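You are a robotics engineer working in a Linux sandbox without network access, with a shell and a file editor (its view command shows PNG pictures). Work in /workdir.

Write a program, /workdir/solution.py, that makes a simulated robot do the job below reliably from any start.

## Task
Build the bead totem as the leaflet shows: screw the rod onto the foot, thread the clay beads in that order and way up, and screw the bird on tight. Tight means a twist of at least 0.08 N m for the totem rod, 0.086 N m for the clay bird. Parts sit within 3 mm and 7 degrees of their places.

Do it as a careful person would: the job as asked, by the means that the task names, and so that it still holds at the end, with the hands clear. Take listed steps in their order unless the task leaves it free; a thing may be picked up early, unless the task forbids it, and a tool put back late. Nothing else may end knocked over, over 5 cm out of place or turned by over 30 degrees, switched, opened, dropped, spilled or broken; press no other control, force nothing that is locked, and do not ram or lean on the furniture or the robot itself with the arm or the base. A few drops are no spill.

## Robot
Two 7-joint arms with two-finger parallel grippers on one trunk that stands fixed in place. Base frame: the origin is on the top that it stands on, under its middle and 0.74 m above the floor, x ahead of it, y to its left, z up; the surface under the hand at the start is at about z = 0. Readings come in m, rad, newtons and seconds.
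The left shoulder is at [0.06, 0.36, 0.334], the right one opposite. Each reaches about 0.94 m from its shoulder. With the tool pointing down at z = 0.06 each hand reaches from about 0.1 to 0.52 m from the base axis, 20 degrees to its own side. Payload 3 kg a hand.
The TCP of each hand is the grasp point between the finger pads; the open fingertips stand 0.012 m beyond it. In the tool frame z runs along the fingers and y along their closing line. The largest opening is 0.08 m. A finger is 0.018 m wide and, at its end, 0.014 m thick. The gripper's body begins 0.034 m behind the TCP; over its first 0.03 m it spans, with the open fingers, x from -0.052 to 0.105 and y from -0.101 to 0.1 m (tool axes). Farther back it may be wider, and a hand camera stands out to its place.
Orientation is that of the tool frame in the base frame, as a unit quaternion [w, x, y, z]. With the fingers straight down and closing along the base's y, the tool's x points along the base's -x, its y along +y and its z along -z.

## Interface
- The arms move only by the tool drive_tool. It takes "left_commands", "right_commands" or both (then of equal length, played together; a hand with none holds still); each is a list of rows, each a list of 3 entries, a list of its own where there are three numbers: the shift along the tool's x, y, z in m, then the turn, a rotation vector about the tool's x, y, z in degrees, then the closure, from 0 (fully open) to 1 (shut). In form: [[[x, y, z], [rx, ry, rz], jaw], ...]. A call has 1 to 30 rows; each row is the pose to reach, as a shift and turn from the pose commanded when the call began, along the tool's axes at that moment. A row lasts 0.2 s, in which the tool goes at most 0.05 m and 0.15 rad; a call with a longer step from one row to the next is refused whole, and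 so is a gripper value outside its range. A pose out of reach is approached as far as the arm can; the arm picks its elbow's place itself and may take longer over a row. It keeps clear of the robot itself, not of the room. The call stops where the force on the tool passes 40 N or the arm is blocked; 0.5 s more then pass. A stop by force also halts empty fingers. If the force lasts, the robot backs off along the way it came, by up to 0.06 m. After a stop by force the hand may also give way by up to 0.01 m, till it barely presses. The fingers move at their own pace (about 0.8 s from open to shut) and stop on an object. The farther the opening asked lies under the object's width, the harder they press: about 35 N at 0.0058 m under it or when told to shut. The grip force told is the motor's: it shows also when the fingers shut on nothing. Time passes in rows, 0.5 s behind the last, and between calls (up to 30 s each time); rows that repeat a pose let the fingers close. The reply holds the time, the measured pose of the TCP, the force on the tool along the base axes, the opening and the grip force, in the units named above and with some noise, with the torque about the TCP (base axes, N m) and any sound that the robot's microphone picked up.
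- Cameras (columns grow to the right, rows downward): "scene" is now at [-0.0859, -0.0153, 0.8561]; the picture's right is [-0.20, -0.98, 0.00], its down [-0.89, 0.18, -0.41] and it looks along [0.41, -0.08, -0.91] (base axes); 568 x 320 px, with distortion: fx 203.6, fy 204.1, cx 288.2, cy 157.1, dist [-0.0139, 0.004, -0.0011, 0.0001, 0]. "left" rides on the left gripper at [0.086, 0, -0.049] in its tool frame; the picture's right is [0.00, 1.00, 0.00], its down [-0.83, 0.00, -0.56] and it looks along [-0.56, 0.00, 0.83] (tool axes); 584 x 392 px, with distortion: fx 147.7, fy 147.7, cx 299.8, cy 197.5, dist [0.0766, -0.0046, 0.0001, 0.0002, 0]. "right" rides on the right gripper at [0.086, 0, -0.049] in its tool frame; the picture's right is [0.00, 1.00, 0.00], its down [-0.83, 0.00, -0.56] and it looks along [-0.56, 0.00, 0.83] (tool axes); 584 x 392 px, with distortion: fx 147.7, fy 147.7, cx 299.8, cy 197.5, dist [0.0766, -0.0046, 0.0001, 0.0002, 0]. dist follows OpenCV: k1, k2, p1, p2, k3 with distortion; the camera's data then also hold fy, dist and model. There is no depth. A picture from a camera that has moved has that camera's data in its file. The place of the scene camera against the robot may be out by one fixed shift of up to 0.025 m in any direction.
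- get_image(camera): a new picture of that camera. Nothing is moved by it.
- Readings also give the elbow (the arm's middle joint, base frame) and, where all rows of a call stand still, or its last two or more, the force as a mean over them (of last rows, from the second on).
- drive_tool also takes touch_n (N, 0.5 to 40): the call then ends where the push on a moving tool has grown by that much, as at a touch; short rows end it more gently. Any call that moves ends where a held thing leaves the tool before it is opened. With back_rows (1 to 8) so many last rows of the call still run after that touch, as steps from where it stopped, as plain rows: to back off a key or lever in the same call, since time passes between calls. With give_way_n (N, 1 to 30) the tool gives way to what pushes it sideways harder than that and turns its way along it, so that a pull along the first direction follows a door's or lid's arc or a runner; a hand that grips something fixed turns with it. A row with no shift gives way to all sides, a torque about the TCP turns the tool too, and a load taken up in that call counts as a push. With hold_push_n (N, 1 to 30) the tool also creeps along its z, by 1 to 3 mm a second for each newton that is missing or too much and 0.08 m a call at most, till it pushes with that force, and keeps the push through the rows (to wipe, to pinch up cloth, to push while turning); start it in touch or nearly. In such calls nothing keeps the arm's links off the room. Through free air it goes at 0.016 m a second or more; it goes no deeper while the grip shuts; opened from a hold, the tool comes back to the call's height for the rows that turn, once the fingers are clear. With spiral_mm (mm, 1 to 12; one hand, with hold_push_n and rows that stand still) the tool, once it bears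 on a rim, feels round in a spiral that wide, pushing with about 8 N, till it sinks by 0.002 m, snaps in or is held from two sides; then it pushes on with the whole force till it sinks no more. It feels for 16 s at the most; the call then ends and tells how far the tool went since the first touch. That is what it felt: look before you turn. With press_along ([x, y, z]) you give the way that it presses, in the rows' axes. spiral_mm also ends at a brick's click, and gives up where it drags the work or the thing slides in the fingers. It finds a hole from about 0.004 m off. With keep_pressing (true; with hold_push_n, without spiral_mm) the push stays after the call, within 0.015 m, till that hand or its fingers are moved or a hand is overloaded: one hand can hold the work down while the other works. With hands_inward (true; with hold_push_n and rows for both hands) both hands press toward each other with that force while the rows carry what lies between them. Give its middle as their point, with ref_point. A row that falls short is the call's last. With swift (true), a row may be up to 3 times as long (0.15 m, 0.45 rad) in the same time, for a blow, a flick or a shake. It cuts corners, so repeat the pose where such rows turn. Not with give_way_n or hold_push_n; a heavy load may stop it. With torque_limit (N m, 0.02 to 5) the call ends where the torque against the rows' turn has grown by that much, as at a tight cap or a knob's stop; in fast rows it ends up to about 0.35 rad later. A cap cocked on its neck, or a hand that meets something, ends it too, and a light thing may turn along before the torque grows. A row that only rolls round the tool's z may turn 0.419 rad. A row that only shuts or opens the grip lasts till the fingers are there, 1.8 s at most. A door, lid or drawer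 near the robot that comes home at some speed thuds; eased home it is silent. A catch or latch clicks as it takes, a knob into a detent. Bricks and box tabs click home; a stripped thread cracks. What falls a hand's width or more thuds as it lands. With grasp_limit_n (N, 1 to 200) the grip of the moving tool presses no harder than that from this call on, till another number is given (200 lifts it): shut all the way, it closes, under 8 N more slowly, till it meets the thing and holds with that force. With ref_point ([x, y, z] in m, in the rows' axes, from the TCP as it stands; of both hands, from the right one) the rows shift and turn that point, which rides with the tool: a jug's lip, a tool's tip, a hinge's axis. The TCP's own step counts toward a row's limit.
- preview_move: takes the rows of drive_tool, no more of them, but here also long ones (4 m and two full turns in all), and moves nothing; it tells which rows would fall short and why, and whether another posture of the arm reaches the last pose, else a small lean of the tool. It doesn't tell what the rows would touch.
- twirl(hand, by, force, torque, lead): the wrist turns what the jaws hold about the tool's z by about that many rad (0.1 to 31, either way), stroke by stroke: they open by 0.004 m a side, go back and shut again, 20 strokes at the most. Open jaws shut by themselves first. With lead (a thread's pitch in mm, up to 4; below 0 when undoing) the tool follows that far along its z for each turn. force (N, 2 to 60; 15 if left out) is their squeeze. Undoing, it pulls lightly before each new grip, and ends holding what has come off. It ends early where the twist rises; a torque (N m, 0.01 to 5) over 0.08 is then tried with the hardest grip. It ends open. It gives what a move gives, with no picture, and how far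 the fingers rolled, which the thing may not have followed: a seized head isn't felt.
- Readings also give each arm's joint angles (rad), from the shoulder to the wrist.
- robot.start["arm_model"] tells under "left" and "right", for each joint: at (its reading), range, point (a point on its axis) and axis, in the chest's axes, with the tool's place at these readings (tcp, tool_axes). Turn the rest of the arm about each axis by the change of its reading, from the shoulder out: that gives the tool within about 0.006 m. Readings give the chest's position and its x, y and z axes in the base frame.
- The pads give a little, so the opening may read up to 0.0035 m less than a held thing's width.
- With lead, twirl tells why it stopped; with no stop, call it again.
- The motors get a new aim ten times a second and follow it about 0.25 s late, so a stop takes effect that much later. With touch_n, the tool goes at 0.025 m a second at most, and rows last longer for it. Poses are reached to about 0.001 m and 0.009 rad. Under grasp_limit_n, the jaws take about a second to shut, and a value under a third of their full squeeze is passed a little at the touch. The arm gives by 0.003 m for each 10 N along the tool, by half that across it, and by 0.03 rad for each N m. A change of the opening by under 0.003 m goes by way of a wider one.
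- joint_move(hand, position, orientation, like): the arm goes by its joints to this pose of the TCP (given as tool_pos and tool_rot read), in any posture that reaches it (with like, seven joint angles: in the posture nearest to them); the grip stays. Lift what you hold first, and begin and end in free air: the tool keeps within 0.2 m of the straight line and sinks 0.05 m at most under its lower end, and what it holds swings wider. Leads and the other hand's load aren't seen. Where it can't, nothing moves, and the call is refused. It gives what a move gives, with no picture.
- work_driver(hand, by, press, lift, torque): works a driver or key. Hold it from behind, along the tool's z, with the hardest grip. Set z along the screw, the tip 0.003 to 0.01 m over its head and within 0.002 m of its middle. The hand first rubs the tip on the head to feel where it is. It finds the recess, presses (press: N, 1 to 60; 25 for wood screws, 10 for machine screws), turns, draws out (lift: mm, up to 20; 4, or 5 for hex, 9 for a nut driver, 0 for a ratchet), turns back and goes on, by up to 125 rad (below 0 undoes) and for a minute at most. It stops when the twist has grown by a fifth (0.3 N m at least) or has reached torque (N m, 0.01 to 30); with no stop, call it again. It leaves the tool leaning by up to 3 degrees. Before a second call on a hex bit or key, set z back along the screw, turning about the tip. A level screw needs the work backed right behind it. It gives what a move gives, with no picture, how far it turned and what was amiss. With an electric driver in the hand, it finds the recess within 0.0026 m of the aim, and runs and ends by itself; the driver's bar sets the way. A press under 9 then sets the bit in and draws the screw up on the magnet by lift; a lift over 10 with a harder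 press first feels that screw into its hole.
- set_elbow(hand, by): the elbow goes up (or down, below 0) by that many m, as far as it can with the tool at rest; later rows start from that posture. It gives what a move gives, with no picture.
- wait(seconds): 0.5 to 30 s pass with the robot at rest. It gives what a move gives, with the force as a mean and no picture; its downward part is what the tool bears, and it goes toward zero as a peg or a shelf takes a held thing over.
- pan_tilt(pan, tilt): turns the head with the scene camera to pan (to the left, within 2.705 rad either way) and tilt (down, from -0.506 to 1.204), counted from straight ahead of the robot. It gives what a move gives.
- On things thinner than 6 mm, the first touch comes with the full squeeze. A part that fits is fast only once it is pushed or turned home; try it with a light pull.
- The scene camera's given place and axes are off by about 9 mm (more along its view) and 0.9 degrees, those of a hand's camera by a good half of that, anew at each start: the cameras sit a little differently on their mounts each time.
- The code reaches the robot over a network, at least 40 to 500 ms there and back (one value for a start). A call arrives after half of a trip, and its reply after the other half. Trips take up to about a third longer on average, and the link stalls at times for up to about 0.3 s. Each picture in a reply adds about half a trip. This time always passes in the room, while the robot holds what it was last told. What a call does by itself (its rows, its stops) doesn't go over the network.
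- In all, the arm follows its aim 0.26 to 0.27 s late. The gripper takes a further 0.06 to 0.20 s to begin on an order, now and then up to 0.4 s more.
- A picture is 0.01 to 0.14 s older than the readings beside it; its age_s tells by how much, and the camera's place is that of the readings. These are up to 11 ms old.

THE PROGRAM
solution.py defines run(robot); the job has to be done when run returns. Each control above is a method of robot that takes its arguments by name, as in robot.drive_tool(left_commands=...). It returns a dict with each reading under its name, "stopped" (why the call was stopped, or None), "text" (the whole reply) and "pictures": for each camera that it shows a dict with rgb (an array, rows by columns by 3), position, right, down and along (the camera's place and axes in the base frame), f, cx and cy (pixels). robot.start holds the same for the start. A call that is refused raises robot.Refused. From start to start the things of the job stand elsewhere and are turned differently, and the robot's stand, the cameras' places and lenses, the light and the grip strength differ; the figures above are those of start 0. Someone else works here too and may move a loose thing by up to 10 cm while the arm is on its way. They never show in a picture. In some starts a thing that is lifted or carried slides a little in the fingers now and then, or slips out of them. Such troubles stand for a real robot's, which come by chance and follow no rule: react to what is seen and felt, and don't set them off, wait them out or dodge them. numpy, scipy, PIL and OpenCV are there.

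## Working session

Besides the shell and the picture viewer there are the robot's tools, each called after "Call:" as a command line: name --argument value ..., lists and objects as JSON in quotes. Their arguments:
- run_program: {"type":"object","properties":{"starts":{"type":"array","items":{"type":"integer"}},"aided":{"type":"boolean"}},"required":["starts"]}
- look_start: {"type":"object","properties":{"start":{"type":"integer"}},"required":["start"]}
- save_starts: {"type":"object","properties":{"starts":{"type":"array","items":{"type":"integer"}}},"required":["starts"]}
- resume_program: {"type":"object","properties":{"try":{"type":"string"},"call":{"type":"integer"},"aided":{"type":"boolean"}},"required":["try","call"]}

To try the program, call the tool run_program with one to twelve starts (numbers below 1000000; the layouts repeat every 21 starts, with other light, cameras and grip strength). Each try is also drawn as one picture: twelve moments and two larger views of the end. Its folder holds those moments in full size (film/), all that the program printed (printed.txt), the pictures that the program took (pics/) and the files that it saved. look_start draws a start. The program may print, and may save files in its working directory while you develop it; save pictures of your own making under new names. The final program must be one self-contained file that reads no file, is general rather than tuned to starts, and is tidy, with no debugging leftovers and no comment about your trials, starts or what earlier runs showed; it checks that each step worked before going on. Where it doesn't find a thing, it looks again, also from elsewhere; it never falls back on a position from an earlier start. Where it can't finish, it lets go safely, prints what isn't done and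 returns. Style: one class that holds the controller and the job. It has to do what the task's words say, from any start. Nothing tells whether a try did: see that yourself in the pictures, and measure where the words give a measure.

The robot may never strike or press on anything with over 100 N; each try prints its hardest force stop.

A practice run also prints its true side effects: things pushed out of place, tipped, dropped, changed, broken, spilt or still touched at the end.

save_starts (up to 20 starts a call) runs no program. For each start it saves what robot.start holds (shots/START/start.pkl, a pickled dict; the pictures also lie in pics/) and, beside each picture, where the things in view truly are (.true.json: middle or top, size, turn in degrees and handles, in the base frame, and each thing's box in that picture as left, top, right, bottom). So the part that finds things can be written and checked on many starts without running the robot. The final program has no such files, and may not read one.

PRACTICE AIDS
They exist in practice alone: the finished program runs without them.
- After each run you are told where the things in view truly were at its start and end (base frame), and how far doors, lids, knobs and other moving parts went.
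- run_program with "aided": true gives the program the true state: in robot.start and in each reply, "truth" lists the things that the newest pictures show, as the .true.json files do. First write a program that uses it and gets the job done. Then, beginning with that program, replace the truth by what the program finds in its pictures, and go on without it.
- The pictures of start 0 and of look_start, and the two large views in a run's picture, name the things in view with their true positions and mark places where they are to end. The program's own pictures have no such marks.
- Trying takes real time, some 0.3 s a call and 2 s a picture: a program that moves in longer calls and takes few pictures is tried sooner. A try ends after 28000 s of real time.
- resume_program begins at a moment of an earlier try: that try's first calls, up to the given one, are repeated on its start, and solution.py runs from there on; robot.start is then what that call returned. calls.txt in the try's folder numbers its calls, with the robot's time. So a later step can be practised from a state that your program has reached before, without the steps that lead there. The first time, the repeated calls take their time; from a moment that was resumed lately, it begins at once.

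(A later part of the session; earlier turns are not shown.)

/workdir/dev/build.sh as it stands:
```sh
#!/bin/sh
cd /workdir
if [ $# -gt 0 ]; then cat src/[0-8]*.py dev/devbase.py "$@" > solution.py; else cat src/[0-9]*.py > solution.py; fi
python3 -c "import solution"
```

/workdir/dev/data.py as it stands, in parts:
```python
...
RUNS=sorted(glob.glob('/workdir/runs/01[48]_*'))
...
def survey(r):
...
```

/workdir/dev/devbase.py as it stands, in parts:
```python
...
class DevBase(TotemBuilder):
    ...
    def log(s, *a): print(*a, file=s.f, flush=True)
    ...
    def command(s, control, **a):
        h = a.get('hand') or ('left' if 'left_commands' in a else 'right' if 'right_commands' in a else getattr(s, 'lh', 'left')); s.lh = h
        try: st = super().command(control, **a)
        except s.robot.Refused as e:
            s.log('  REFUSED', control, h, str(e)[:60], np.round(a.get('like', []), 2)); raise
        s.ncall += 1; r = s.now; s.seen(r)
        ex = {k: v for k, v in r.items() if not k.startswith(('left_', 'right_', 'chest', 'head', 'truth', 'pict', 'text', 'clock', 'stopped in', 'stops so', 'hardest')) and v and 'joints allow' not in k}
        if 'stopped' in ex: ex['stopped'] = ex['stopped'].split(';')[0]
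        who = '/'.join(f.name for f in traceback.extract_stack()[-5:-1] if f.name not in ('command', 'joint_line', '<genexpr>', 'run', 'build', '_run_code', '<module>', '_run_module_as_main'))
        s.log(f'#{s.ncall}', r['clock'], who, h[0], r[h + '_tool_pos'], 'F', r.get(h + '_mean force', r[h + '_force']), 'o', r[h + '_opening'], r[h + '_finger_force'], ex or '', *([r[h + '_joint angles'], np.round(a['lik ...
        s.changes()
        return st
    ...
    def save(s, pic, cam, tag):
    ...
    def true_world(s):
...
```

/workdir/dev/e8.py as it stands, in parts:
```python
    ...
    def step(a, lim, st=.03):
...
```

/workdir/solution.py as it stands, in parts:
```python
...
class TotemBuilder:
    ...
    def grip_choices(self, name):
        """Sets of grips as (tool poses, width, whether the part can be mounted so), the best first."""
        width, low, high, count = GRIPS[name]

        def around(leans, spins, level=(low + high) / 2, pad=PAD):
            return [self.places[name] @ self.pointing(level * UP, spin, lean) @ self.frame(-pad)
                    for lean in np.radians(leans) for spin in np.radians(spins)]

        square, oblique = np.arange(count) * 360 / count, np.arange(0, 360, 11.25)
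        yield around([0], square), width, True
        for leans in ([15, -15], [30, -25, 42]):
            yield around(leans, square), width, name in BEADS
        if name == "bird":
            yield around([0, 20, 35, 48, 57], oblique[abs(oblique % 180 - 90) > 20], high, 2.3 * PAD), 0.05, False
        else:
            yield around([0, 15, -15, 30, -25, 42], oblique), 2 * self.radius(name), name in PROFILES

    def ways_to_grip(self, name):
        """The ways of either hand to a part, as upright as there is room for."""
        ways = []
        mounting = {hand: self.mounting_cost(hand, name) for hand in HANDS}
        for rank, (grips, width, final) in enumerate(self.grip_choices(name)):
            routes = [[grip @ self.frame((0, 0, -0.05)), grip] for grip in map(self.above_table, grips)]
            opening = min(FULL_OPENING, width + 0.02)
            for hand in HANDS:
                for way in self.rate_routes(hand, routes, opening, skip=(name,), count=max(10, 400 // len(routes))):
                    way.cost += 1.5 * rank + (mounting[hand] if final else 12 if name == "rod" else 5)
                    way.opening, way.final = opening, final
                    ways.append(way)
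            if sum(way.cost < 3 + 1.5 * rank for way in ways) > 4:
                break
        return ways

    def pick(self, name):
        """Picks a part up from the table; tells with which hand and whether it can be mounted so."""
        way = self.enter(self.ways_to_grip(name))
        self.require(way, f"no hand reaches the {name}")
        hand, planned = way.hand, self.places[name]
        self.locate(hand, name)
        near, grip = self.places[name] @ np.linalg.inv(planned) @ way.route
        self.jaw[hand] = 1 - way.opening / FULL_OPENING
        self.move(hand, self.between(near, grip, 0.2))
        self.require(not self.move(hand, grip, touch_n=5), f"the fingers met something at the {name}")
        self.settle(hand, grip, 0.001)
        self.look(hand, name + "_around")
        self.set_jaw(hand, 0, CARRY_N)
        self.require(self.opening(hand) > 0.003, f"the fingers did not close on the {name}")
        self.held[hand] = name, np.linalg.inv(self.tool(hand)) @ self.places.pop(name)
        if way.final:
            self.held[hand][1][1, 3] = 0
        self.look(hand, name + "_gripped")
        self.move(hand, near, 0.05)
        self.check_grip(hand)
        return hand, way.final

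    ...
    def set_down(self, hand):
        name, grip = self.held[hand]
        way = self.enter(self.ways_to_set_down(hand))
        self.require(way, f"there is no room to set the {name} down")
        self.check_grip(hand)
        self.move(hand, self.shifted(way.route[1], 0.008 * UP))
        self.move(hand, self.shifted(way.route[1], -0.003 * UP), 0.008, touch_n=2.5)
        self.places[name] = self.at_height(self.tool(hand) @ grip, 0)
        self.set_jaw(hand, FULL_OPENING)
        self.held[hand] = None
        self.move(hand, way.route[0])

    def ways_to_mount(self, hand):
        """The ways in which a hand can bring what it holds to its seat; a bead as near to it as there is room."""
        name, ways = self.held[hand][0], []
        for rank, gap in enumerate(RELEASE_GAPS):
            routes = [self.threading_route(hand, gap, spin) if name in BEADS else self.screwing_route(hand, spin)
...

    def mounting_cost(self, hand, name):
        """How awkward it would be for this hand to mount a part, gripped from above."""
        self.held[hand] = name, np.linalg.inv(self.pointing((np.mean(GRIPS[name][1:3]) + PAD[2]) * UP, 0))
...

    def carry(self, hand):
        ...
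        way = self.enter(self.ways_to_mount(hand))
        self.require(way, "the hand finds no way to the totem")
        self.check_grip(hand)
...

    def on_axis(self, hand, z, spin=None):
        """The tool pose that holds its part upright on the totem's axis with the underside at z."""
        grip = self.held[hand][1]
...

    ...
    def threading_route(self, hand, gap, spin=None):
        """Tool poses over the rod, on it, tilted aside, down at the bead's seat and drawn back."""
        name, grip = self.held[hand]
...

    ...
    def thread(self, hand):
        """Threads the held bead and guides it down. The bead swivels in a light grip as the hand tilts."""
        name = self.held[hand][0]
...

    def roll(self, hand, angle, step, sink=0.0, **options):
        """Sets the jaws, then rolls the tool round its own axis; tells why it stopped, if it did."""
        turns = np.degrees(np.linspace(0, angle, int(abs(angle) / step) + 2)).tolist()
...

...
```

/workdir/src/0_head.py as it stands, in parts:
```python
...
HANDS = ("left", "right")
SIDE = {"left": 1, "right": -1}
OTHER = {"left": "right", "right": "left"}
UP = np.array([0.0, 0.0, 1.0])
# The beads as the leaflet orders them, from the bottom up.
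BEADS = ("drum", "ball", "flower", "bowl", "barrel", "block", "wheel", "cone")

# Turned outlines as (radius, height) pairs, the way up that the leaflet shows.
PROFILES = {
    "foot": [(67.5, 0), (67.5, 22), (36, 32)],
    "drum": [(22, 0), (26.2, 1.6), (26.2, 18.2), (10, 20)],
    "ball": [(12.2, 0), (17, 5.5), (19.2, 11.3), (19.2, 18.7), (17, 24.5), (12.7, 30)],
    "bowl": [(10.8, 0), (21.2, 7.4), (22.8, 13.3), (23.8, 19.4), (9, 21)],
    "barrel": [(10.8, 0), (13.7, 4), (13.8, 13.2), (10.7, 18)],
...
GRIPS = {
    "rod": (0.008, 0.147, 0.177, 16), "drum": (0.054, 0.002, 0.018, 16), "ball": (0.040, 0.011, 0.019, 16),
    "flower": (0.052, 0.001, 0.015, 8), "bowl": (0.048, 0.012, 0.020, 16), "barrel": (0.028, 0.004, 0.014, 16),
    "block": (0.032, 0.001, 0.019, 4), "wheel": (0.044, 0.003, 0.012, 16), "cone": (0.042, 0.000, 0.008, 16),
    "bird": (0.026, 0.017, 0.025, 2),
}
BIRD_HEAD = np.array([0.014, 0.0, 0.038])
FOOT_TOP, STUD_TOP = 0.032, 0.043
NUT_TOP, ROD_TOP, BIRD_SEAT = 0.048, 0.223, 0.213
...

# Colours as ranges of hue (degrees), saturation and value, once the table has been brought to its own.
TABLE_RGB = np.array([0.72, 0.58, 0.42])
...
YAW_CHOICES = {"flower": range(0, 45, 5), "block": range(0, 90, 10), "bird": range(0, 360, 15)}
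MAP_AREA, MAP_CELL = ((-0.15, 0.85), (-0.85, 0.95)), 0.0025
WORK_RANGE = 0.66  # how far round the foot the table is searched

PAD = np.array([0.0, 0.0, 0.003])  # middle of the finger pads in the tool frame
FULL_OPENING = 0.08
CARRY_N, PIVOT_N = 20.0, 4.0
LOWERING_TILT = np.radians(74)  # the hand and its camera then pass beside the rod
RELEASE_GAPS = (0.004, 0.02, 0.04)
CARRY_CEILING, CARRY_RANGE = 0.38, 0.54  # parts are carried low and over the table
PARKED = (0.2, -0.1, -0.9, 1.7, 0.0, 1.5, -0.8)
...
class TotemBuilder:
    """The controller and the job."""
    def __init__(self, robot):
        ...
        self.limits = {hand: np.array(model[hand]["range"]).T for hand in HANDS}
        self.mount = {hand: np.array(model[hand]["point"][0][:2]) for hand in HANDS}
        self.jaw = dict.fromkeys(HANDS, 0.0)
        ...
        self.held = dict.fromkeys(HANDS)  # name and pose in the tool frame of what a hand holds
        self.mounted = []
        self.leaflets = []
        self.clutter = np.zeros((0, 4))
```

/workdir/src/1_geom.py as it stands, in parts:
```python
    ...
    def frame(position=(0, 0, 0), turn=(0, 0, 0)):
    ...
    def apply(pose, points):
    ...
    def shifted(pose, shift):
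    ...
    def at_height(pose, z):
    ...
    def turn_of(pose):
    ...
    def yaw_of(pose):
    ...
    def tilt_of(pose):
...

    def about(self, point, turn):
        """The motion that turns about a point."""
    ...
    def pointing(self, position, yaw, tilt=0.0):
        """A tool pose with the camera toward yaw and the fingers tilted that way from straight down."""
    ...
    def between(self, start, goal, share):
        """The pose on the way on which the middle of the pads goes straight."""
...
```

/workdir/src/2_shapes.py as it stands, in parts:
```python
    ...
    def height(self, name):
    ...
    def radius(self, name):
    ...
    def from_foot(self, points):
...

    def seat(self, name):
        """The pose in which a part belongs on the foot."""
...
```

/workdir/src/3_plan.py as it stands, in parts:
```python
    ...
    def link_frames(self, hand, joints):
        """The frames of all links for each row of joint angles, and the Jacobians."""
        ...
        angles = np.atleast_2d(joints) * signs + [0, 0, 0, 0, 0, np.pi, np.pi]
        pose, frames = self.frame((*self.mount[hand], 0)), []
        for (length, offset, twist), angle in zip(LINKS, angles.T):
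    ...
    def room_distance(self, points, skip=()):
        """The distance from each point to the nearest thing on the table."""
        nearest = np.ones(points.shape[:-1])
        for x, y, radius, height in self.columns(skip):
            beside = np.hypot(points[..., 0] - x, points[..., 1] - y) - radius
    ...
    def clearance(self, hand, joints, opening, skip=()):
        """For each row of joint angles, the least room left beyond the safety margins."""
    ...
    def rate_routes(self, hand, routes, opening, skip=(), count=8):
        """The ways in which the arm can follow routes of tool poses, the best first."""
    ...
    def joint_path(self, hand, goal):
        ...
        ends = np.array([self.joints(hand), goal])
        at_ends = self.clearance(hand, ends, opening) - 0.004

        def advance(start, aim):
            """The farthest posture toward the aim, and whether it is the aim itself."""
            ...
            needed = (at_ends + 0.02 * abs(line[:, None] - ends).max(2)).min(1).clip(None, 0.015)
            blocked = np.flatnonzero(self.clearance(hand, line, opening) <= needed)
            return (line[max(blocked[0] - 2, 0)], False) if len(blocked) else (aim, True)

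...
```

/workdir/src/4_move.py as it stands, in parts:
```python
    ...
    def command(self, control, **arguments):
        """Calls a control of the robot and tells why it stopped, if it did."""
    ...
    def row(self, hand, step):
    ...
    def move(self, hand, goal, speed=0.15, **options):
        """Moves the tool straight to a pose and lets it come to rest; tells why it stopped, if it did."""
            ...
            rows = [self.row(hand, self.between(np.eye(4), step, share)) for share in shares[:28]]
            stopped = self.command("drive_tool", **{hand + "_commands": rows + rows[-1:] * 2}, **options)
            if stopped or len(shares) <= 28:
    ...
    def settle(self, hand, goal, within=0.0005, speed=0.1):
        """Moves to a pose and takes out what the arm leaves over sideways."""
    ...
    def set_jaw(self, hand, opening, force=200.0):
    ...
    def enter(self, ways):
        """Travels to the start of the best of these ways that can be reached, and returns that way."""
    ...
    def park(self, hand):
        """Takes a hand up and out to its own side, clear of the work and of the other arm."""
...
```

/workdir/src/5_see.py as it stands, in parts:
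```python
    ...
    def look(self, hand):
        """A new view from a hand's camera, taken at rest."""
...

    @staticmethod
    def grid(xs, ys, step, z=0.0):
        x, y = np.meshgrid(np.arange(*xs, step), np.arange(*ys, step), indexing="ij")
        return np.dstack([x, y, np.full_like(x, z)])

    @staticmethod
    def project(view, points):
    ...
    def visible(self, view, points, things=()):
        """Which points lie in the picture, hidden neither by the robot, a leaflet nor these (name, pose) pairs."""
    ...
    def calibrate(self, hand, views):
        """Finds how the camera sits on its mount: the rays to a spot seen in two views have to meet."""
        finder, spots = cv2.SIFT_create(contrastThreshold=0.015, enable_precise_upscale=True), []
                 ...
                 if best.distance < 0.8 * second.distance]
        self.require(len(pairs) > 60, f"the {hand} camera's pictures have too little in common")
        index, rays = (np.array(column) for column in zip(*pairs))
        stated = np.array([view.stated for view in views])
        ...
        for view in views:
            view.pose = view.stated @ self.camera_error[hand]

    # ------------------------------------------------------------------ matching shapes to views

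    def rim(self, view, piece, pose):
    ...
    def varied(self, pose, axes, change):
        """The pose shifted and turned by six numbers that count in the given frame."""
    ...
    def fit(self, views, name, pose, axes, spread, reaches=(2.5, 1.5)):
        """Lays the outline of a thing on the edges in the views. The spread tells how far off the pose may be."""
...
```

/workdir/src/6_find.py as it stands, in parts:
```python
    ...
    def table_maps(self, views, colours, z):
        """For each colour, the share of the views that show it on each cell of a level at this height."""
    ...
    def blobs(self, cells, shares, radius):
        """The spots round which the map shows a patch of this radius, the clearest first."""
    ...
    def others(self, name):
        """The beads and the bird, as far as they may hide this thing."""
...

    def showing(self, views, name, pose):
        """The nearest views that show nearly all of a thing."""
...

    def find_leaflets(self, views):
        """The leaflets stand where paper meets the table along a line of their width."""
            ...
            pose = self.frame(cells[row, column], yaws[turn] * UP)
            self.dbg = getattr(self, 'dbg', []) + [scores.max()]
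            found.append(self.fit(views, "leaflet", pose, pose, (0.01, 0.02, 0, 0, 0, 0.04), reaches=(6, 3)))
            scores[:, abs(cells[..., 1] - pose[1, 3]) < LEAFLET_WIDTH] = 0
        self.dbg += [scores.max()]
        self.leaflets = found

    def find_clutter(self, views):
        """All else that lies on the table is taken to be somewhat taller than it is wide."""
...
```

```bash
cd /workdir; export OMP_NUM_THREADS=1; python3 - <<'EOF'
s=open('src/0_head.py').read()
a=s.index('FOOT_TOP, STUD_TOP'); b=s.index('# Colours as')
s=s[:a]+'''HOLDER_TOP, FOOT_TOP, STUD_TOP, NUT_TOP = 0.012, 0.032, 0.043, 0.048
ROD_SHOULDER, BIRD_SEAT, ROD_TOP = 0.209, 0.213, 0.223
LEAFLET_WIDTH, LEAFLET_DEPTH, LEAFLET_HEIGHT = 0.42, 0.145, 0.265
# The turns, in degrees about its x and y, by which a part can lie fallen over.
FALLEN = {"rod": [(0, 93)], "ball": [(0, 50), (0, 70), (0, 90)], "bowl": [(0, 78), (0, 180)],
          "cone": [(0, 126), (0, 180)], "bird": [(88, 0), (-88, 0)]}

PITCH = 0.001
THREAD_LENGTH = {"rod": 0.0064, "bird": 0.0042}
SNUG_NM = 0.07
# The twists tried in turn, as a weak grip or the loose foot may slip under the higher ones.
TIGHT_NM = (0.135, 0.135, 0.135, 0.11, 0.095)

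'''+s[b:]
s=s.replace('''WORK_RANGE = 0.66  # how far round the foot the table is searched
''','''WORK_RANGE = 0.66  # how far round the foot the table is searched
LANDMARKS = {"rod": "rod ends"}  # what is measured from close by, where it is not the whole part
FOUND, PRESENT = 0.58, 0.36  # the scores of a match that tell a part from other things, and from bare table
# Poses of the left hand that look over the table, as (x, y, z, yaw, tilt); the right hand mirrors them.
SURVEY = [(0.40, 0.40, 0.33, 180, 15), (0.33, 0.10, 0.31, 175, -5), (0.30, 0.10, 0.31, 135, 40),
          (0.33, 0.16, 0.31, 80, 0), (0.38, 0.08, 0.31, 15, 20), (0.33, 0.05, 0.31, -70, 10)]
ATTEMPTS = 10
''').replace('FULL_OPENING = 0.08\n','FULL_OPENING, EMPTY_OPENING = 0.08, 0.0066\n')
open('src/0_head.py','w').write(s)

s=open('src/1_geom.py').read()
s=s.replace('''        self.mounted = []
''','''        self.taken_from = np.eye(4)
        self.mounted = []
        self.loose = []
''').replace('self.mount = {','self.shoulders = {')
s=s.replace('''    def about(self''','''    @staticmethod
    def lean_of(tool):
        """How far the fingers are tilted from straight down toward the side of the camera."""
        return np.arctan2(tool[2, 0], -tool[2, 2])

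    def about(self''')
open('src/1_geom.py','w').write(s)

s=open('src/2_shapes.py').read()
s=s.replace('''    def seat(self''','''    def resting(self, name, pose, spot=(0, 0, 0)):
        """The pose shifted so that the part lies on the table with its main piece over a spot."""
        main = self.apply(pose, self.shapes[name][name == "bird"]).mean(0)
        return self.shifted(pose, np.subtract(spot, (*main[:2], self.apply(pose, np.vstack(self.shapes[name]))[:, 2].min())))

    def seat(self''')
open('src/2_shapes.py','w').write(s)

s=open('src/3_plan.py').read()
s=s.replace('self.mount[','self.shoulders[')
s=s.replace('''        """The distance from each point to the nearest thing on the table."""
        nearest = np.ones(points.shape[:-1])
''','''        """The distance from each point to the nearest thing on the table, or to what has not been looked at."""
        if "foot" not in self.places:
            return points[..., 2] - np.where(points[..., 0] > 0.2, LEAFLET_HEIGHT, 0.2)
        nearest = np.hypot((WORK_RANGE - self.from_foot(points)).clip(0), (points[..., 2] - 0.2).clip(0))
''')
s=s.replace('''        at_ends = self.clearance(hand, ends, opening) - 0.004
''','''        at_ends = self.clearance(hand, ends, opening) - 0.004
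        floor = min(*self.link_frames(hand, ends)[0][:, 6, 2, 3], 0.25) - 0.01
''')
s=s.replace('''            blocked = np.flatnonzero(self.clearance(hand, line, opening) <= needed)
''','''            too_low = self.link_frames(hand, line)[0][:, 6, 2, 3] < floor
            blocked = np.flatnonzero(too_low | (self.clearance(hand, line, opening) <= needed))
''')
open('src/3_plan.py','w').write(s)

s=open('src/6_find.py').read()
a=s.index('    def showing('); b=s.index('    def find_leaflets(')
s=s[:a]+'''    def showing(self, views, name, pose, share=0.85):
        """The nearest views that show this share of a thing."""
        corners = self.apply(pose, np.vstack(self.shapes[name])[::5])
        seen = [view for view in views if self.visible(view, corners, self.others(name)).mean() > share]
        return sorted(seen, key=lambda view: np.linalg.norm(view.pose[:3, 3] - pose[:3, 3]))[:6]

    def nearby(self, step, count):
        """Level shifts of so many steps to each side."""
        return step * self.grid((-count, count + 1), (-count, count + 1), 1.0).reshape(-1, 3)

    def refine(self, views, name, pose, step=0.0012):
        """The score and the pose of a thing that rests near this pose."""
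        pose = self.match(views, name, [pose], self.nearby(step, 4))[1]
        turn = 0.15 * (name in YAW_CHOICES or abs(pose[2, 2]) < 0.99)
        fitted = self.fit(views, name, pose, self.frame(pose[:3, 3]), (0.004, 0.004, 0.0007, 0, 0, turn))
        return self.match(views, name, [fitted])[0], self.at_height(fitted, pose[2, 3])

    def turned_round(self, name, pose):
        """The pose in all its turns about the vertical that look different."""
        yaws = YAW_CHOICES.get(name, [0]) if abs(pose[2, 2]) > 0.99 else range(0, 360, 2 if name == "rod" else 15)
        return np.array([self.frame(turn=yaw * UP) @ pose for yaw in np.radians(yaws)])

    def identify(self, views, name, spot, stance):
        """The score and pose with which a part, resting in this stance, matches what lies at a spot."""
        near = self.showing(views, name, self.shifted(stance, spot), 0.6)
        if not near:
            return 0, stance
        pose = self.match(near, name, self.shifted(self.turned_round(name, stance), spot), self.nearby(0.004, 1))[1]
        return self.refine(near, name, pose, 0.002)

    def find_parts(self, views, names, within=np.inf, fallen=False):
        """Looks for parts in the views, so far from their last places at most; returns those found."""
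        cells, maps = self.table_maps(views, names, 0.016)
        found = []
        for name in names:
            stances = [np.eye(4)] + [self.frame(HOLDER_TOP * UP)] * (name == "rod")
            if fallen:
                stances += [self.resting(name, self.frame(turn=(*turn, 0))) for turn in np.radians(FALLEN.get(name, [(0, 90)]))]
            spots = self.blobs(cells, maps[name], 0.016 if name == "bird" else self.radius(name))
            spots = spots[np.linalg.norm(spots - self.places.get(name, np.eye(4))[:3, 3], axis=1) < within]
            matches = [self.identify(views, name, spot, stance) for spot in spots[:4] for stance in stances]
            score, pose = max(matches, key=lambda match: match[0] + 0.02 * (match[1][2, 2] > 0.99), default=(0, None))
            if score > FOUND:
                self.places[name] = pose
                found.append(name)
        return found

'''+s[b:]
s=s.replace("            self.dbg = getattr(self, 'dbg', []) + [scores.max()]\n","").replace("        self.dbg += [scores.max()]\n","")
s+='''    def survey(self, scatter=0.0):
        """Views of the whole table from both hands."""
        views = []
        for hand in HANDS:
            self.park(OTHER[hand])
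            for x, y, z, *angles in SURVEY:
                place = self.random.normal((x, SIDE[hand] * y, z), (scatter, scatter, 0))
                pose = self.pointing(place, *np.radians(angles) * (SIDE[hand], 1))
                if self.enter(self.rate_routes(hand, [[pose]], FULL_OPENING, count=40)):
                    views.append(self.look(hand))
            self.park(hand)
        return views

    def take_stock(self):
        """Raises the hands, finds how their cameras sit, and finds all that stands on the table."""
        for hand in HANDS:
            self.move(hand, self.at_height(self.tool(hand), 0.37))
        views = []
        for scatter in (0, 0.03, 0.06):
            views += self.survey(scatter)
            calibrated = [self.calibrate(hand, [view for view in views if view.hand == hand]) for hand in HANDS]
            self.find_leaflets(views)
            self.find_parts(views, ("foot", *PARTS))
            if all(calibrated) and self.leaflets and len(self.places) > len(PARTS):
                break
        self.require("foot" in self.places, "the foot is nowhere to be seen")
        self.find_clutter(views)

    def look_round(self, spot, height):
        """Views of a spot from three sides, with the hand at least so high."""
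        views = []
        for side in (60, 180, 300):
            poses = [[self.shifted(self.pointing((*spot[:2], z), yaw, tilt), out * np.array([np.cos(yaw), np.sin(yaw), 0]))]
                     for z in (height, 0.3) for yaw in np.radians([side - 30, side, side + 30])
                     for out, tilt in ((0.08, 0), (0.03, 0.25))]
            ways = [way for hand in HANDS for way in self.rate_routes(hand, poses, FULL_OPENING, count=16)]
            for way in ways:
                way.cost += 15 * way.route[0, 2, 3]
            way = self.enter(ways)
            if way:
                views.append(self.look(way.hand))
        for hand in HANDS:
            self.park(hand)
        return views

    def seek(self, name):
        """Looks for a part round its last place, then all over the table; tells whether it was found."""
        def shown_by(views, within):
            self.find_parts(views, [other for other in self.places if other != name], 0.15)
            return bool(self.find_parts(views, [name], within, fallen=True))

        if name in self.places and shown_by(self.look_round(self.places[name][:3, 3], self.height(name) + 0.08), 0.3):
            return True
        return shown_by(self.survey(0.03), np.inf) or shown_by(self.survey(0.06), np.inf)

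    def notice_changes(self, view):
        """Looks for the things that the view does not show in their places; tells whether any were moved."""
        before = dict(self.places)
        missed = [name for name, pose in before.items() if self.match([view], name, [pose], self.nearby(0.002, 2))[0] < 0.5]
        return any(np.linalg.norm((self.places[name] - before[name])[:3, 3]) > 0.01
                   for name in self.find_parts([view], missed, 0.13))

'''
open('src/6_find.py','w').write(s)

s=open('src/0_head.py').read()
s=s.replace('''"wheel", "cone")
''','''"wheel", "cone")
PARTS = ("rod", *BEADS, "bird")
''',1)
open('src/0_head.py','w').write(s)

s=open('src/5_see.py').read()
s=s.replace('''        self.require(len(pairs) > 60, f"the {hand} camera's pictures have too little in common")
''','''        if len(pairs) < 60:
            return False
''').replace('''            view.pose = view.stated @ self.camera_error[hand]

''','''            view.pose = view.stated @ self.camera_error[hand]
        return chosen.sum() > 80

''').replace('''"""Finds how the camera sits on its mount: the rays to a spot seen in two views have to meet."""''','''"""Finds how the camera sits on its mount, and tells whether the views had enough in common for that.

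        The rays to a spot that is seen in two views have to meet.
        """''')
open('src/5_see.py','w').write(s)
EOF
cat > src/7_skills.py <<'EOF'
    # ------------------------------------------------------------------ picking and setting down

    def approach(self, plan, failure):
        """Travels to the start of a planned way and looks; plans anew if something has been moved meanwhile."""
        for _ in range(4):
            way = self.enter(plan())
            self.require(way, failure)
            view = self.look(way.hand)
            if not self.notice_changes(view):
                break
        return way, view

    def grip_choices(self, name):
        """Sets of grips as (tool poses, width, whether the part can be mounted so), the best first."""
        width, low, high, count = GRIPS[name]
        pose = self.places[name]

        def around(leans, spins, levels=((low + high) / 2,), pad=PAD):
            return [pose @ self.pointing(level * UP, spin, lean) @ self.frame(-pad)
                    for lean in np.radians(leans) for spin in np.radians(spins) for level in levels]

        tilt, down = np.degrees([self.tilt_of(pose), np.arctan2(-pose[2, 1], -pose[2, 0])])
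        if tilt > 20:
            spins = down + np.arange(0, 360 if tilt > 170 else 1, 30)
            levels = (0.075, 0.095, 0.115) if name == "rod" else ((low + high) / 2,)
            for lean, side in ((-27, 1), (48, -1), (-20, 1), (40, -1), (-10, 1), (0, 1), (20, -1), (0, -1), (20, 1)):
                grips = around([lean + side * tilt], spins + 90 - 90 * side, levels, 1.7 * PAD)
                yield grips, 0.058 if name == "bird" else width, False
            return
        square, oblique = np.arange(count) * 360 / count, np.arange(0, 360, 11.25)
        yield around([0], square), width, True
        for leans in ([15, -15], [30, -25, 42]):
            yield around(leans, square), width, name in BEADS
        if name == "bird":
            yield around([0, 20, 35, 48, 57], oblique[abs(oblique % 180 - 90) > 20], [high], 2.3 * PAD), 0.05, False
        else:
            yield around([0, 15, -15, 30, -25, 42], oblique), 2 * self.radius(name), name in PROFILES

    def gripping_route(self, grip):
        """The tool poses clear above a grip and at it, raised as far as the fingertips need."""
        tips = self.apply(grip, [(x, 0, 0.012) for x in (-0.009, 0.009)])
        grip = self.shifted(grip, max(0, 0.002 - tips[:, 2].min()) * UP)
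        return [grip @ self.frame((0, 0, 0.05 / grip[2, 2])), grip]

    def ways_to_grip(self, name):
        """The ways of either hand to a part, as upright as there is room for."""
        ways = []
        mounting = {hand: self.mounting_cost(hand, name) for hand in HANDS}
        for rank, (grips, width, final) in enumerate(self.grip_choices(name)):
            routes = [self.gripping_route(grip) for grip in grips]
            opening = min(FULL_OPENING, width + 0.02)
            for hand in HANDS:
                for way in self.rate_routes(hand, routes, opening, skip=(name,), count=max(10, min(40, 400 // len(routes)))):
                    way.cost += 1.5 * rank + (mounting[hand] if final else 12 if name == "rod" else 5)
                    way.opening, way.final = opening, final
                    ways.append(way)
            if sum(way.cost < 3 + 1.5 * rank for way in ways) > 4:
                break
        return ways

    def pick(self, name):
        """Picks a part up from the table; tells with which hand and whether it can be mounted so."""
        way, view = self.approach(lambda: self.ways_to_grip(name), f"no hand reaches the {name}")
        hand, mark = way.hand, LANDMARKS.get(name, name)
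        near, grip = np.linalg.inv(self.places[name]) @ way.route
        score, pose = self.refine([view], mark, self.places[name])
        self.require(score > PRESENT, f"the {name} is not where it was")
        self.jaw[hand] = 1 - way.opening / FULL_OPENING
        self.move(hand, pose @ self.between(near, grip, 0.1))
        stopped = self.move(hand, pose @ grip, touch_n=5)
        if not stopped:
            pose = self.fit([view, self.look(hand)], mark, pose, np.eye(4), (0.002, 0.002, 0.0007, 0, 0, 0))
            self.settle(hand, pose @ grip, 0.001 if name in BEADS else 0.0005)
            self.set_jaw(hand, 0, CARRY_N)
            in_hand = np.linalg.inv(self.tool(hand)) @ pose
            in_hand[1, 3] *= not way.final
            misfit = way.final and abs(self.opening(hand) - GRIPS[name][0]) > 0.005
            stopped = misfit or self.opening(hand) < EMPTY_OPENING or self.move(hand, pose @ near, 0.05)
        if stopped:
            self.set_jaw(hand, way.opening)
            self.move(hand, way.route[0])
        self.require(not stopped, f"the {name} did not come up with the hand")
        self.held[hand], self.taken_from = (name, in_hand), self.places.pop(name)
        return hand, self.check_grip(hand, self.look(hand)) and way.final

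    def check_grip(self, hand, view):
        """Tells whether the held part still sits as it was gripped; if it has slid, notes how it sits now."""
        name, grip = self.held[hand]
        self.require(self.opening(hand) > EMPTY_OPENING, f"the {name} slipped out of the fingers")
        tool, mark = self.tool(hand), LANDMARKS.get(name, name)
        pads, drops = tool @ self.frame(PAD), np.arange(-3, 29)[:, None] * -0.0005 * UP
        swung = [self.varied(tool @ grip, pads, (0, 0, 0, 0, angle, 0)) for angle in np.radians(np.arange(-15, 16))]
        score, pose = self.match([view], mark, swung, drops)
        kept = score < 0.32 or self.match([view], mark, [tool @ grip], drops[:7])[0] > 0.73 * score
        if kept:
            pose = tool @ grip
        if name == "rod":
            pose = self.fit([view], mark, pose, pads, (0, 0, 0, 0.004, 0.01, 0))
        self.held[hand] = name, np.linalg.inv(tool) @ pose
        return kept

    def ways_to_set_down(self, hand):
        """The ways to stand the held part on a free spot where it is easy to grip, as upright as the hand can."""
        name, grip = self.held[hand]
        spots = self.grid((0.2, 0.47), (-0.45, 0.3), 0.02).reshape(-1, 3)
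        room = np.min([self.room_distance(spots) - 0.06, self.from_foot(spots) - 0.16, 0.48 - self.from_foot(spots),
                       *(np.linalg.norm(spots[:, :2] - shoulder, axis=1) - 0.28 for shoulder in self.shoulders.values())], 0)
        upright = self.lean_of(np.linalg.inv(grip))
        for limit in np.radians([100, 57, 48, 42, 35, 28, 22, 15, 0]):
            downs = [self.resting(name, self.pointing(UP, spin, np.clip(upright, -limit, limit)) @ grip, spot) @ np.linalg.inv(grip)
                     for spot in spots[np.argsort(-room)[:16:3]] for spin in np.arange(12) * np.pi / 6]
            ways = self.rate_routes(hand, [[self.shifted(down, 0.05 * UP), down, down @ self.frame((0, 0, -0.06))]
                                           for down in downs], FULL_OPENING, skip=("load",))
            if ways:
                break
        return ways

    def set_down(self, hand):
        """Lowers the held part onto the table until it touches, and lets go."""
        name = self.held[hand][0]
        for _ in range(2):
            way, view = self.approach(lambda: self.ways_to_set_down(hand), f"there is no room to set the {name} down")
            if self.check_grip(hand, view):
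                break
        _, down, drawn_back = way.route
        self.move(hand, self.shifted(down, 0.02 * UP))
        self.move(hand, self.shifted(down, -0.006 * UP), 0.008, touch_n=2.5)
        self.places[name] = self.tool(hand) @ self.held[hand][1]
        self.let_go(hand, FULL_OPENING)
        self.move(hand, drawn_back)

    def let_go(self, hand, opening):
        self.set_jaw(hand, opening)
        self.held[hand] = None

    # ------------------------------------------------------------------ bringing a part to the totem

    def ways_to_mount(self, hand):
        """The ways in which a hand can bring what it holds to its seat; a bead as near to it as there is room."""
        name, ways = self.held[hand][0], []
        for rank, gap in enumerate(RELEASE_GAPS):
            routes = [self.threading_route(hand, gap, spin) if name in BEADS else self.screwing_route(hand, spin)
                      for spin in np.arange(32) * np.pi / 16]
            for way in self.rate_routes(hand, routes, min(FULL_OPENING, GRIPS[name][0] + 0.02),
                                        skip=("totem", "foot", "load"), count=16):
                way.cost += 2.5 * rank + 0.7 * bool(way.index * GRIPS[name][3] % 32 and name in BEADS)
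                way.gap = gap
                ways.append(way)
            if any(way.cost < 3.5 + 2.5 * rank for way in ways):
                break
        return ways

    def mounting_cost(self, hand, name):
        """How awkward it would be for this hand to mount a part, gripped from above."""
        self.held[hand] = name, np.linalg.inv(self.pointing((np.mean(GRIPS[name][1:3]) + PAD[2]) * UP, 0))
        costs = [way.cost for way in self.ways_to_mount(hand)]
        self.held[hand] = None
        return min(costs, default=10)

    def on_axis(self, hand, z, spin=None):
        """The tool pose that holds its part upright on the totem's axis with the underside at z."""
        grip = self.held[hand][1]
        spin = self.yaw_of(self.tool(hand) @ grip) if spin is None else spin
        return self.frame((*self.places["foot"][:2, 3], z), spin * UP) @ np.linalg.inv(grip)

    def underside(self, hand):
        return (self.tool(hand) @ self.held[hand][1])[2, 3]

    def aim(self, hand, view):
        """Measures where the foot is, unless the held part hides it, and makes sure of the grip."""
        self.require(self.check_grip(hand, view), f"the {self.held[hand][0]} slid in the fingers")
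        if self.showing([view], "foot", self.places["foot"], 0.4):
            score, pose = self.refine([view], "foot", self.places["foot"], 0.002)
            self.require(score > 0.3, "the foot is not where it was")
            self.places["foot"] = pose

    def carry(self, hand, top):
        """Carries the held part to just above the end of the stud or rod at this height."""
        way, view = self.approach(lambda: self.ways_to_mount(hand), "the hand finds no way to the totem")
        self.aim(hand, view)
        self.move(hand, self.on_axis(hand, top + 0.012), 0.1)
        self.aim(hand, self.look(hand))
        return way

    def lift_off(self, hand, top, setback):
        self.move(hand, self.on_axis(hand, top + 0.04), 0.04, give_way_n=1)
        raise RuntimeError(setback)

    def put_over(self, hand, step, top):
        """Lowers the held part with its hole over a step of the stud or rod. Where it catches, it feels round."""
        foot = self.places["foot"]
        for count in range(20 if step == top else 10):
            aside = 0.0008 * np.sqrt(count) * np.array([np.cos(2.4 * count), np.sin(2.4 * count), 0])
            self.places["foot"] = self.shifted(foot, aside)
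            self.settle(hand, self.on_axis(hand, step + 0.003))
            self.move(hand, self.on_axis(hand, step - 0.008), 0.01, touch_n=3)
            if self.underside(hand) < step - 0.0027:
                return
        self.places["foot"] = foot
        self.lift_off(hand, top, f"the hole of the {self.held[hand][0]} was not found")

    # ------------------------------------------------------------------ threading

    def threading_route(self, hand, gap, spin=None):
        """Tool poses over the rod, on it, tilted aside, down at the bead's seat and drawn back."""
        name, grip = self.held[hand]
        _, low, high, _ = GRIPS[name]
        pads = self.apply(np.linalg.inv(grip), PAD)[2]
        level = (max(low, pads - 0.009) + min(high, pads + 0.009)) / 2
        release = max(self.seat(name)[2, 3] + gap, 0.065 - level)
        swivel = max(ROD_TOP - 0.029 - level, release)
        entered = tilted = self.on_axis(hand, swivel, spin)
        if swivel > release:
            tilted = entered @ self.about(self.apply(grip, level * UP), (0, LOWERING_TILT - self.lean_of(entered), 0))
        lowered = self.shifted(tilted, (release - swivel) * UP)
        return [self.on_axis(hand, ROD_TOP + 0.04, spin), entered, tilted, lowered, lowered @ self.frame((0, 0, -0.06))]

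    def thread(self, hand):
        """Threads the held bead and guides it down. The bead swivels in a light grip as the hand tilts."""
        name = self.held[hand][0]
        gap = self.carry(hand, ROD_TOP).gap
        self.put_over(hand, ROD_TOP, ROD_TOP)
        self.put_over(hand, ROD_SHOULDER, ROD_TOP)
        _, entered, tilted, lowered, _ = self.threading_route(hand, gap)
        self.move(hand, entered, 0.02, touch_n=10, give_way_n=1)
        if self.tool(hand)[2, 3] > entered[2, 3] + 0.005:
            self.lift_off(hand, ROD_TOP, f"the {name} stuck on the rod")
        if tilted is not entered:
            self.set_jaw(hand, 0, PIVOT_N)
            self.move(hand, tilted, 0.06)
            self.move(hand, lowered, touch_n=10, give_way_n=1)
        self.let_go(hand, min(FULL_OPENING, GRIPS[name][0] + 0.02))
        self.move(hand, self.tool(hand) @ self.frame((0, 0, -0.06)))

    # ------------------------------------------------------------------ screwing

    def screwing_route(self, hand, spin):
        top = STUD_TOP if self.held[hand][0] == "rod" else ROD_TOP
        return [self.on_axis(hand, top + 0.04, spin)] + [self.on_axis(hand, top - 0.008, spin - turn)
                                                         for turn in (0, -0.6, 1.4, 3.3)]

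    def roll(self, hand, angle, rows, sink=0.0, **options):
        """Sets the jaws, then rolls the tool round its own axis; tells why it stopped, if it did."""
        turns = np.degrees(np.linspace(0, angle, rows + 1)).tolist()
        rolls = [[[0, 0, float(sink)], [0, 0, turn], self.jaw[hand]] for turn in turns + turns[-1:]]
        return self.command("drive_tool", **{hand + "_commands": [self.row(hand, np.eye(4))] + rolls}, **options)

    def rolled(self, hand, home):
        return (self.yaw_of(home) - self.yaw_of(self.tool(hand)) + 1.5) % (2 * np.pi) - 1.5

    def twist(self, hand, angle, torque, **options):
        """Grips hard and turns, giving way sideways; tells whether the twist reached the torque."""
        self.jaw[hand] = 1.0
        return "torque" in (self.roll(hand, angle, 14, torque_limit=torque, grasp_limit_n=200, give_way_n=1, **options) or "")

    def stroke(self, hand, name, home, torque, angle=np.pi):
        """Twists from a fresh grip. Where the wrist is far on, it first goes back half a turn, and down with the thread."""
        back = self.rolled(hand, home) > 2.75
        home[2, 3] -= back * PITCH / 2
        self.jaw[hand] = 0.75 if name == "rod" else 0.0
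        self.roll(hand, -np.pi * back, 8 if back else 1, self.tool(hand)[2, 3] - home[2, 3])
        return self.twist(hand, min(angle, np.pi - self.rolled(hand, home)), torque)

    def start_thread(self, hand, top):
        """Gives the held part half a turn under a light push, and makes sure by a light pull that it has taken."""
        weight = self.now[hand + "_mean force"][2]
        self.put_over(hand, top, top)
        name = self.held[hand][0]
        home = self.on_axis(hand, self.seat(name)[2, 3] + THREAD_LENGTH[name])
        self.twist(hand, np.pi, TIGHT_NM[0], hold_push_n=2)
        turned = self.tool(hand)
        for lift in (0.001, 0.0018, 0.0026, 0.0036):
            self.move(hand, self.shifted(turned, lift * UP))
            if self.now[hand + "_mean force"][2] < weight - 1.8:
                self.move(hand, turned)
                return home
        return self.lift_off(hand, top, f"the thread of the {name} did not take")

    def screw(self, hand):
        """Screws the held part on by half turns, and tightens it by short slow strokes."""
        name = self.held[hand][0]
        top = STUD_TOP if name == "rod" else ROD_TOP
        self.carry(hand, top)
        home = self.start_thread(hand, top)
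        end, tight, tries = home[2, 3] - THREAD_LENGTH[name], False, 0
        while not tight and tries < 3 and home[2, 3] > end - 2 * PITCH:
            if self.stroke(hand, name, home, SNUG_NM):
                tight = any(self.stroke(hand, name, home, torque, 0.4) for torque in TIGHT_NM)
                tries += 1
        if not tight or home[2, 3] > end + 2 * PITCH:
            self.loose.append(name)
        self.let_go(hand, FULL_OPENING)
        self.move(hand, self.shifted(self.tool(hand), 0.06 * UP))

EOF
cat > src/8_job.py <<'EOF'
    # ------------------------------------------------------------------ the job

    @staticmethod
    def require(condition, setback):
        if not condition:
            raise RuntimeError(setback)

    def is_seated(self, views, name):
        """Whether the views show a part in its place on the totem."""
        shifts = np.vstack([self.nearby(0.002, 1) + rise * UP for rise in np.arange(-3, 4) * 0.001])
        poses = self.seat(name) @ self.turned_round(name, np.eye(4))
        return bool(views) and self.match(views, LANDMARKS.get(name, name), poses, shifts)[0] > PRESENT

    def check_seat(self, hand, name):
        """Makes sure that the part sits on the totem, if need be by looking from other sides."""
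        if not self.is_seated([self.look(hand)], name):
            self.mounted.append(name)
            views = self.look_round(self.places["foot"][:3, 3], 0.3)
            self.find_parts(views, ["foot"], 0.15)
            self.mounted.pop()
            self.require(self.is_seated(views, name), f"the {name} is not seen on the totem")
        self.mounted.append(name)

    def free_hands(self):
        """Sets down what is still held, and takes both hands out of the way."""
        for hand in sorted(HANDS, key=lambda hand: not self.held[hand]):
            for _ in range(3):
                if self.held[hand] and self.opening(hand) > EMPTY_OPENING:
                    self.attempt(self.set_down, hand)
            if self.held[hand]:
                self.require(self.opening(hand) <= EMPTY_OPENING, f"the {hand} hand cannot put its part down")
                self.places[self.held[hand][0]] = self.taken_from
            if self.jaw[hand]:
                self.let_go(hand, FULL_OPENING)
            self.park(hand)

    def attempt(self, step, *arguments):
        try:
            step(*arguments)
        except (RuntimeError, self.robot.Refused) as setback:
            print(f"Setback: {setback}.")

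    def add(self, name):
        """Picks a part up and mounts it. One that cannot be mounted from that grip stays in the hand."""
        hand, ready = self.pick(name)
        if ready:
            (self.thread if name in BEADS else self.screw)(hand)
            self.check_seat(hand, name)

    def build(self):
        self.take_stock()
        for name in PARTS:
            for count in range(ATTEMPTS):
                if count or name not in self.places:
                    self.require(self.seek(name), f"the {name} is nowhere to be seen")
                self.attempt(self.add, name)
                self.free_hands()
                if name in self.mounted:
                    break
            self.require(name in self.mounted, f"the {name} would not go on")

    def run(self):
        self.attempt(self.build)
        undone = [f"the {name} is not on the totem" for name in PARTS if name not in self.mounted]
        undone += [f"the {name} is not screwed tight" for name in self.loose]
        print(f"Not done: {'; '.join(undone)}." if undone else "The totem is built.")
EOF
cat > src/9_run.py <<'EOF'


def run(robot):
    TotemBuilder(robot).run()
EOF
cat > dev/log.py <<'EOF'
class Dev(DevBase):
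    def make_view(s, hand, pic):
        s.ncall += 1; who = [f.name for f in traceback.extract_stack()[-5:-2]]
        s.save(pic, hand, {'survey': 'sv'}.get(who[-1], getattr(s, 'cur', '') + '_' + (who[-2] + '0' if who[-1] == 'approach' else who[-1]).replace('_', '')))
        return super().make_view(hand, pic)
    def add(s, name): s.cur = name; s.log('==== ADD', name, 'cpu', round(time.process_time())); return super().add(name)
    def attempt(s, step, *a):
        try: step(*a)
        except (RuntimeError, s.robot.Refused) as e: s.log('SETBACK', e); print(s.ncall, e)
    def refine(s, views, name, pose, step=0.0012):
        sc, p = super().refine(views, name, pose, step)
        if sc > .45 or traceback.extract_stack()[-2].name != 'identify': s.log('   refine', name, len(views), round(sc, 2), p[:3, 3], 'yaw', round(np.degrees(s.yaw_of(p))), 'tilt', round(np.degrees(s.tilt_of(p))))
        return sc, p
    def match(s, views, name, *a):
        r = super().match(views, name, *a); w = traceback.extract_stack(limit=2)[0].name
        if w in ('check_grip', 'is_seated'): s.log('  ', w, name, round(r[0], 2), r[1][:3, 3])
        return r
    def calibrate(s, h, views):
        ok = super().calibrate(h, views); s.log('calib', h, ok, s.camera_error[h][:3, 3], s.turn_of(s.camera_error[h])); return ok
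    def notice_changes(s, v):
        r = super().notice_changes(v)
        if r: s.log('MOVED'); print(s.ncall, 'moved')
        return r
    def check_grip(s, h, v):
        r = super().check_grip(h, v)
        if not r: s.log('SLID', s.held[h][1][:3, 3]); print(s.ncall, 'slid', s.held[h][0])
        return r
    def underside(s, h):
        z = super().underside(h); s.log('   under', round(z, 4)); return z
    def twist(s, h, angle, torque, **o):
        y = s.tool(h); r = super().twist(h, angle, torque, **o)
        if r or torque > .08: s.log('   TWIST', s.cur, torque, r, round(np.degrees(s.rolled(h, y)), 1), 'grip', s.now[h + '_finger_force'])
        return r
EOF
cat > dev/f1.py <<'EOF'
def run(robot):
    s = Dev(robot); s.run(); print(s.now['clock'], 'cpu', round(time.process_time()))
EOF
dev/build.sh dev/log.py dev/f1.py
cat > dev/p1.py <<'EOF'
from data import *
for r in RUNS[int(sys.argv[1])::int(sys.argv[2])]:
    t=time.time(); s,V=survey(r); s.true_world(); T=dict(s.places); s.places={}; s.leaflets=[]; o=[]
    for h in S.HANDS:
        e=s.camera_error[h]; ok=s.calibrate(h,[v for v in V if v.hand==h]); d=np.linalg.inv(e)@s.camera_error[h]; o.append(f'{ok:d} {np.linalg.norm(d[:3,3])*1000:.1f}')
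    s.find_leaflets(V); R={}; I=s.identify
    def ident(v,n,spot,st): x=I(v,n,spot,st); R.setdefault(n,[]).append(x[0]); return x
    s.identify=ident; s.find_parts(V,('foot',)+S.PARTS)
    if len(sys.argv)>3: R={}; s.find_parts(V,S.PARTS,fallen=True)
    for n in R:
        q=sorted(R[n]+[0])[::-1]; e=np.linalg.norm((s.places[n]-T[n])[:3,3])*1000 if n in s.places else 999
        o.append(f"{n[:3]} {q[0]*100:.0f}/{q[1]*100:.0f}"+(f' ERR{e:.0f}' if e>3 else ''))
    s.find_clutter(V); print(r[-3:],'|'.join(o),len(s.leaflets),len(s.clutter),round(time.time()-t),flush=True)
EOF
cd dev; (python3 p1.py 0 2 > /tmp/a.txt 2>&1 &  python3 p1.py 1 2 f > /tmp/b.txt 2>&1; wait); cat /tmp/a.txt /tmp/b.txt
```

```text
Traceback (most recent call last):
  File "/workdir/dev/p1.py", line 3, in <module>
    t=time.time(); s,V=survey(r); s.true_world(); T=dict(s.places); s.places={}; s.leaflets=[]; o=[]
                       ~~~~~~^^^
  File "/workdir/dev/data.py", line 22, in survey
    s=builder(r); return s,[view(s,f) for f in sorted(glob.glob(r+'/p*_sv.pkl'))[:12]]
                            ~~~~^^^^^
  File "/workdir/dev/data.py", line 20, in view
    return s.make_view(d['cam'],d['pic'])
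           ~~~~~~~~~~~^^^^^^^^^^^^^^^^^^^
  File "/workdir/solution.py", line 525, in make_view
    arms = [self.arm_balls(arm, self.joints(arm), self.opening(arm)) for arm in HANDS]
            ~~~~~~~~~~~~~~^^^^^^^^^^^^^^^^^^^^^^^^^^^^^^^^^^^^^^^^^^
  File "/workdir/solution.py", line 283, in arm_balls
    frames = self.link_frames(hand, joints)[0][:, link]
             ~~~~~~~~~~~~~~~~^^^^^^^^^^^^^^
  File "/workdir/solution.py", line 249, in link_frames
    pose, frames = self.frame((*self.shoulders[hand], 0)), []
                                ^^^^^^^^^^^^^^
AttributeError: 'DevBase' object has no attribute 'shoulders'
Traceback (most recent call last):
  File "/workdir/dev/p1.py", line 3, in <module>
    t=time.time(); s,V=survey(r); s.true_world(); T=dict(s.places); s.places={}; s.leaflets=[]; o=[]
                       ~~~~~~^^^
  File "/workdir/dev/data.py", line 22, in survey
    s=builder(r); return s,[view(s,f) for f in sorted(glob.glob(r+'/p*_sv.pkl'))[:12]]
                            ~~~~^^^^^
  File "/workdir/dev/data.py", line 20, in view
    return s.make_view(d['cam'],d['pic'])
           ~~~~~~~~~~~^^^^^^^^^^^^^^^^^^^
  File "/workdir/solution.py", line 525, in make_view
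    arms = [self.arm_balls(arm, self.joints(arm), self.opening(arm)) for arm in HANDS]
            ~~~~~~~~~~~~~~^^^^^^^^^^^^^^^^^^^^^^^^^^^^^^^^^^^^^^^^^^
  File "/workdir/solution.py", line 283, in arm_balls
    frames = self.link_frames(hand, joints)[0][:, link]
             ~~~~~~~~~~~~~~~~^^^^^^^^^^^^^^
  File "/workdir/solution.py", line 249, in link_frames
    pose, frames = self.frame((*self.shoulders[hand], 0)), []
                                ^^^^^^^^^^^^^^
AttributeError: 'DevBase' object has no attribute 'shoulders'
```

```bash
cd /workdir; export OMP_NUM_THREADS=1; python3 - <<'EOF'
s=open('src/0_head.py').read()
s=s.replace('''        self.mounted = []
''','''        self.taken_from = np.eye(4)
        self.mounted = []
        self.loose = []
''').replace('self.mount = {','self.shoulders = {')
open('src/0_head.py','w').write(s)
EOF
dev/build.sh dev/log.py dev/f1.py; cd dev; (python3 p1.py 0 2 > /tmp/a.txt 2>&1 &  python3 p1.py 1 3 f > /tmp/b.txt 2>&1; wait); cat /tmp/a.txt /tmp/b.txt
```

```text
rt0 1 0.0|1 0.0|foo 71/16|rod 75/73|dru 77/38|bal 81/39|flo 78/0|bow 82/0|bar 77/52|blo 70/0|whe 77/0|con 71/0|bir 79/27 2 10 9
t12 1 0.0|1 0.0|foo 68/29|rod 78/74|dru 77/40|bal 76/44|flo 74/0|bow 79/0|bar 71/44|blo 68/0|whe 76/0|con 77/0|bir 78/31 2 14 8
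rt6 1 0.0|1 0.0|foo 67/15|rod 77/72|dru 82/41|bal 84/38|flo 76/0|bow 83/0|bar 74/45|blo 67/0|whe 77/0|con 72/0|bir 77/26 2 12 8
t21 1 0.0|1 0.0|foo 71/14|rod 77/76|dru 78/41|bal 85/40|flo 73/0|bow 82/0|bar 77/56|blo 70/0|whe 78/0|con 73/0|bir 82/28 2 11 7
t23 1 0.0|1 0.0|foo 68/12|rod 68/66|dru 75/40|bal 72/39|flo 72/0|bow 79/0|bar 70/56|blo 66/0|whe 74/0|con 76/0|bir 81/31 2 11 7
t26 1 0.0|1 0.0|foo 70/26|rod 79/74|dru 71/40|bal 78/47|flo 78/0|bow 81/0|bar 72/48|blo 70/0|whe 80/0|con 81/0|bir 85/27 2 14 8
t28 1 0.0|1 0.0|foo 70/18|rod 77/75|dru 70/40|bal 79/46|flo 78/0|bow 82/0|bar 72/46|blo 67/0|whe 80/0|con 71/0|bir 83/30 2 12 8
t33 1 0.0|1 0.0|foo 68/21|rod 76/72|dru 80/39|bal 75/46|flo 75/0|bow 81/0|bar 77/41|blo 71/0|whe 78/0|con 80/0|bir 78/29 2 11 8
t39 1 0.0|1 0.0|foo 68/17|rod 77/76|dru 74/42|bal 76/40|flo 75/0|bow 83/0|bar 76/55|blo 70/0|whe 77/0|con 74/0|bir 82/23 2 16 7
t10 1 0.0|1 0.0|rod 76/72|dru 75/52|bal 78/76|flo 78/43|bow 83/63|bar 68/59|blo 69/62|whe 76/57|con 75/60|bir 75/55 2 14 24
rt6 1 0.0|1 0.0|rod 77/72|dru 82/53|bal 84/82|flo 76/49|bow 83/60|bar 74/70|blo 67/58|whe 77/54|con 72/61|bir 77/49 2 12 24
t22 1 0.0|1 0.0|rod 73/73|dru 77/56|bal 72/70 ERR16|flo 72/45|bow 80/61|bar 71/70|blo 67/63|whe 75/56|con 77/63|bir 81/45 2 12 23
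t26 1 0.0|1 0.0|rod 79/74|dru 71/54|bal 78/77|flo 78/44|bow 81/67|bar 72/68|blo 70/66|whe 80/50|con 81/61|bir 85/45 2 14 20
t30 1 0.0|1 0.0|rod 74/72|dru 78/52|bal 75/74|flo 73/46|bow 80/67|bar 76/69|blo 61/52|whe 76/56|con 78/57|bir 84/43 2 12 22
t39 1 0.0|1 0.0|rod 77/76|dru 74/47|bal 76/71|flo 75/45|bow 83/63|bar 76/67|blo 70/59|whe 77/57|con 74/61|bir 82/44 2 16 20
```

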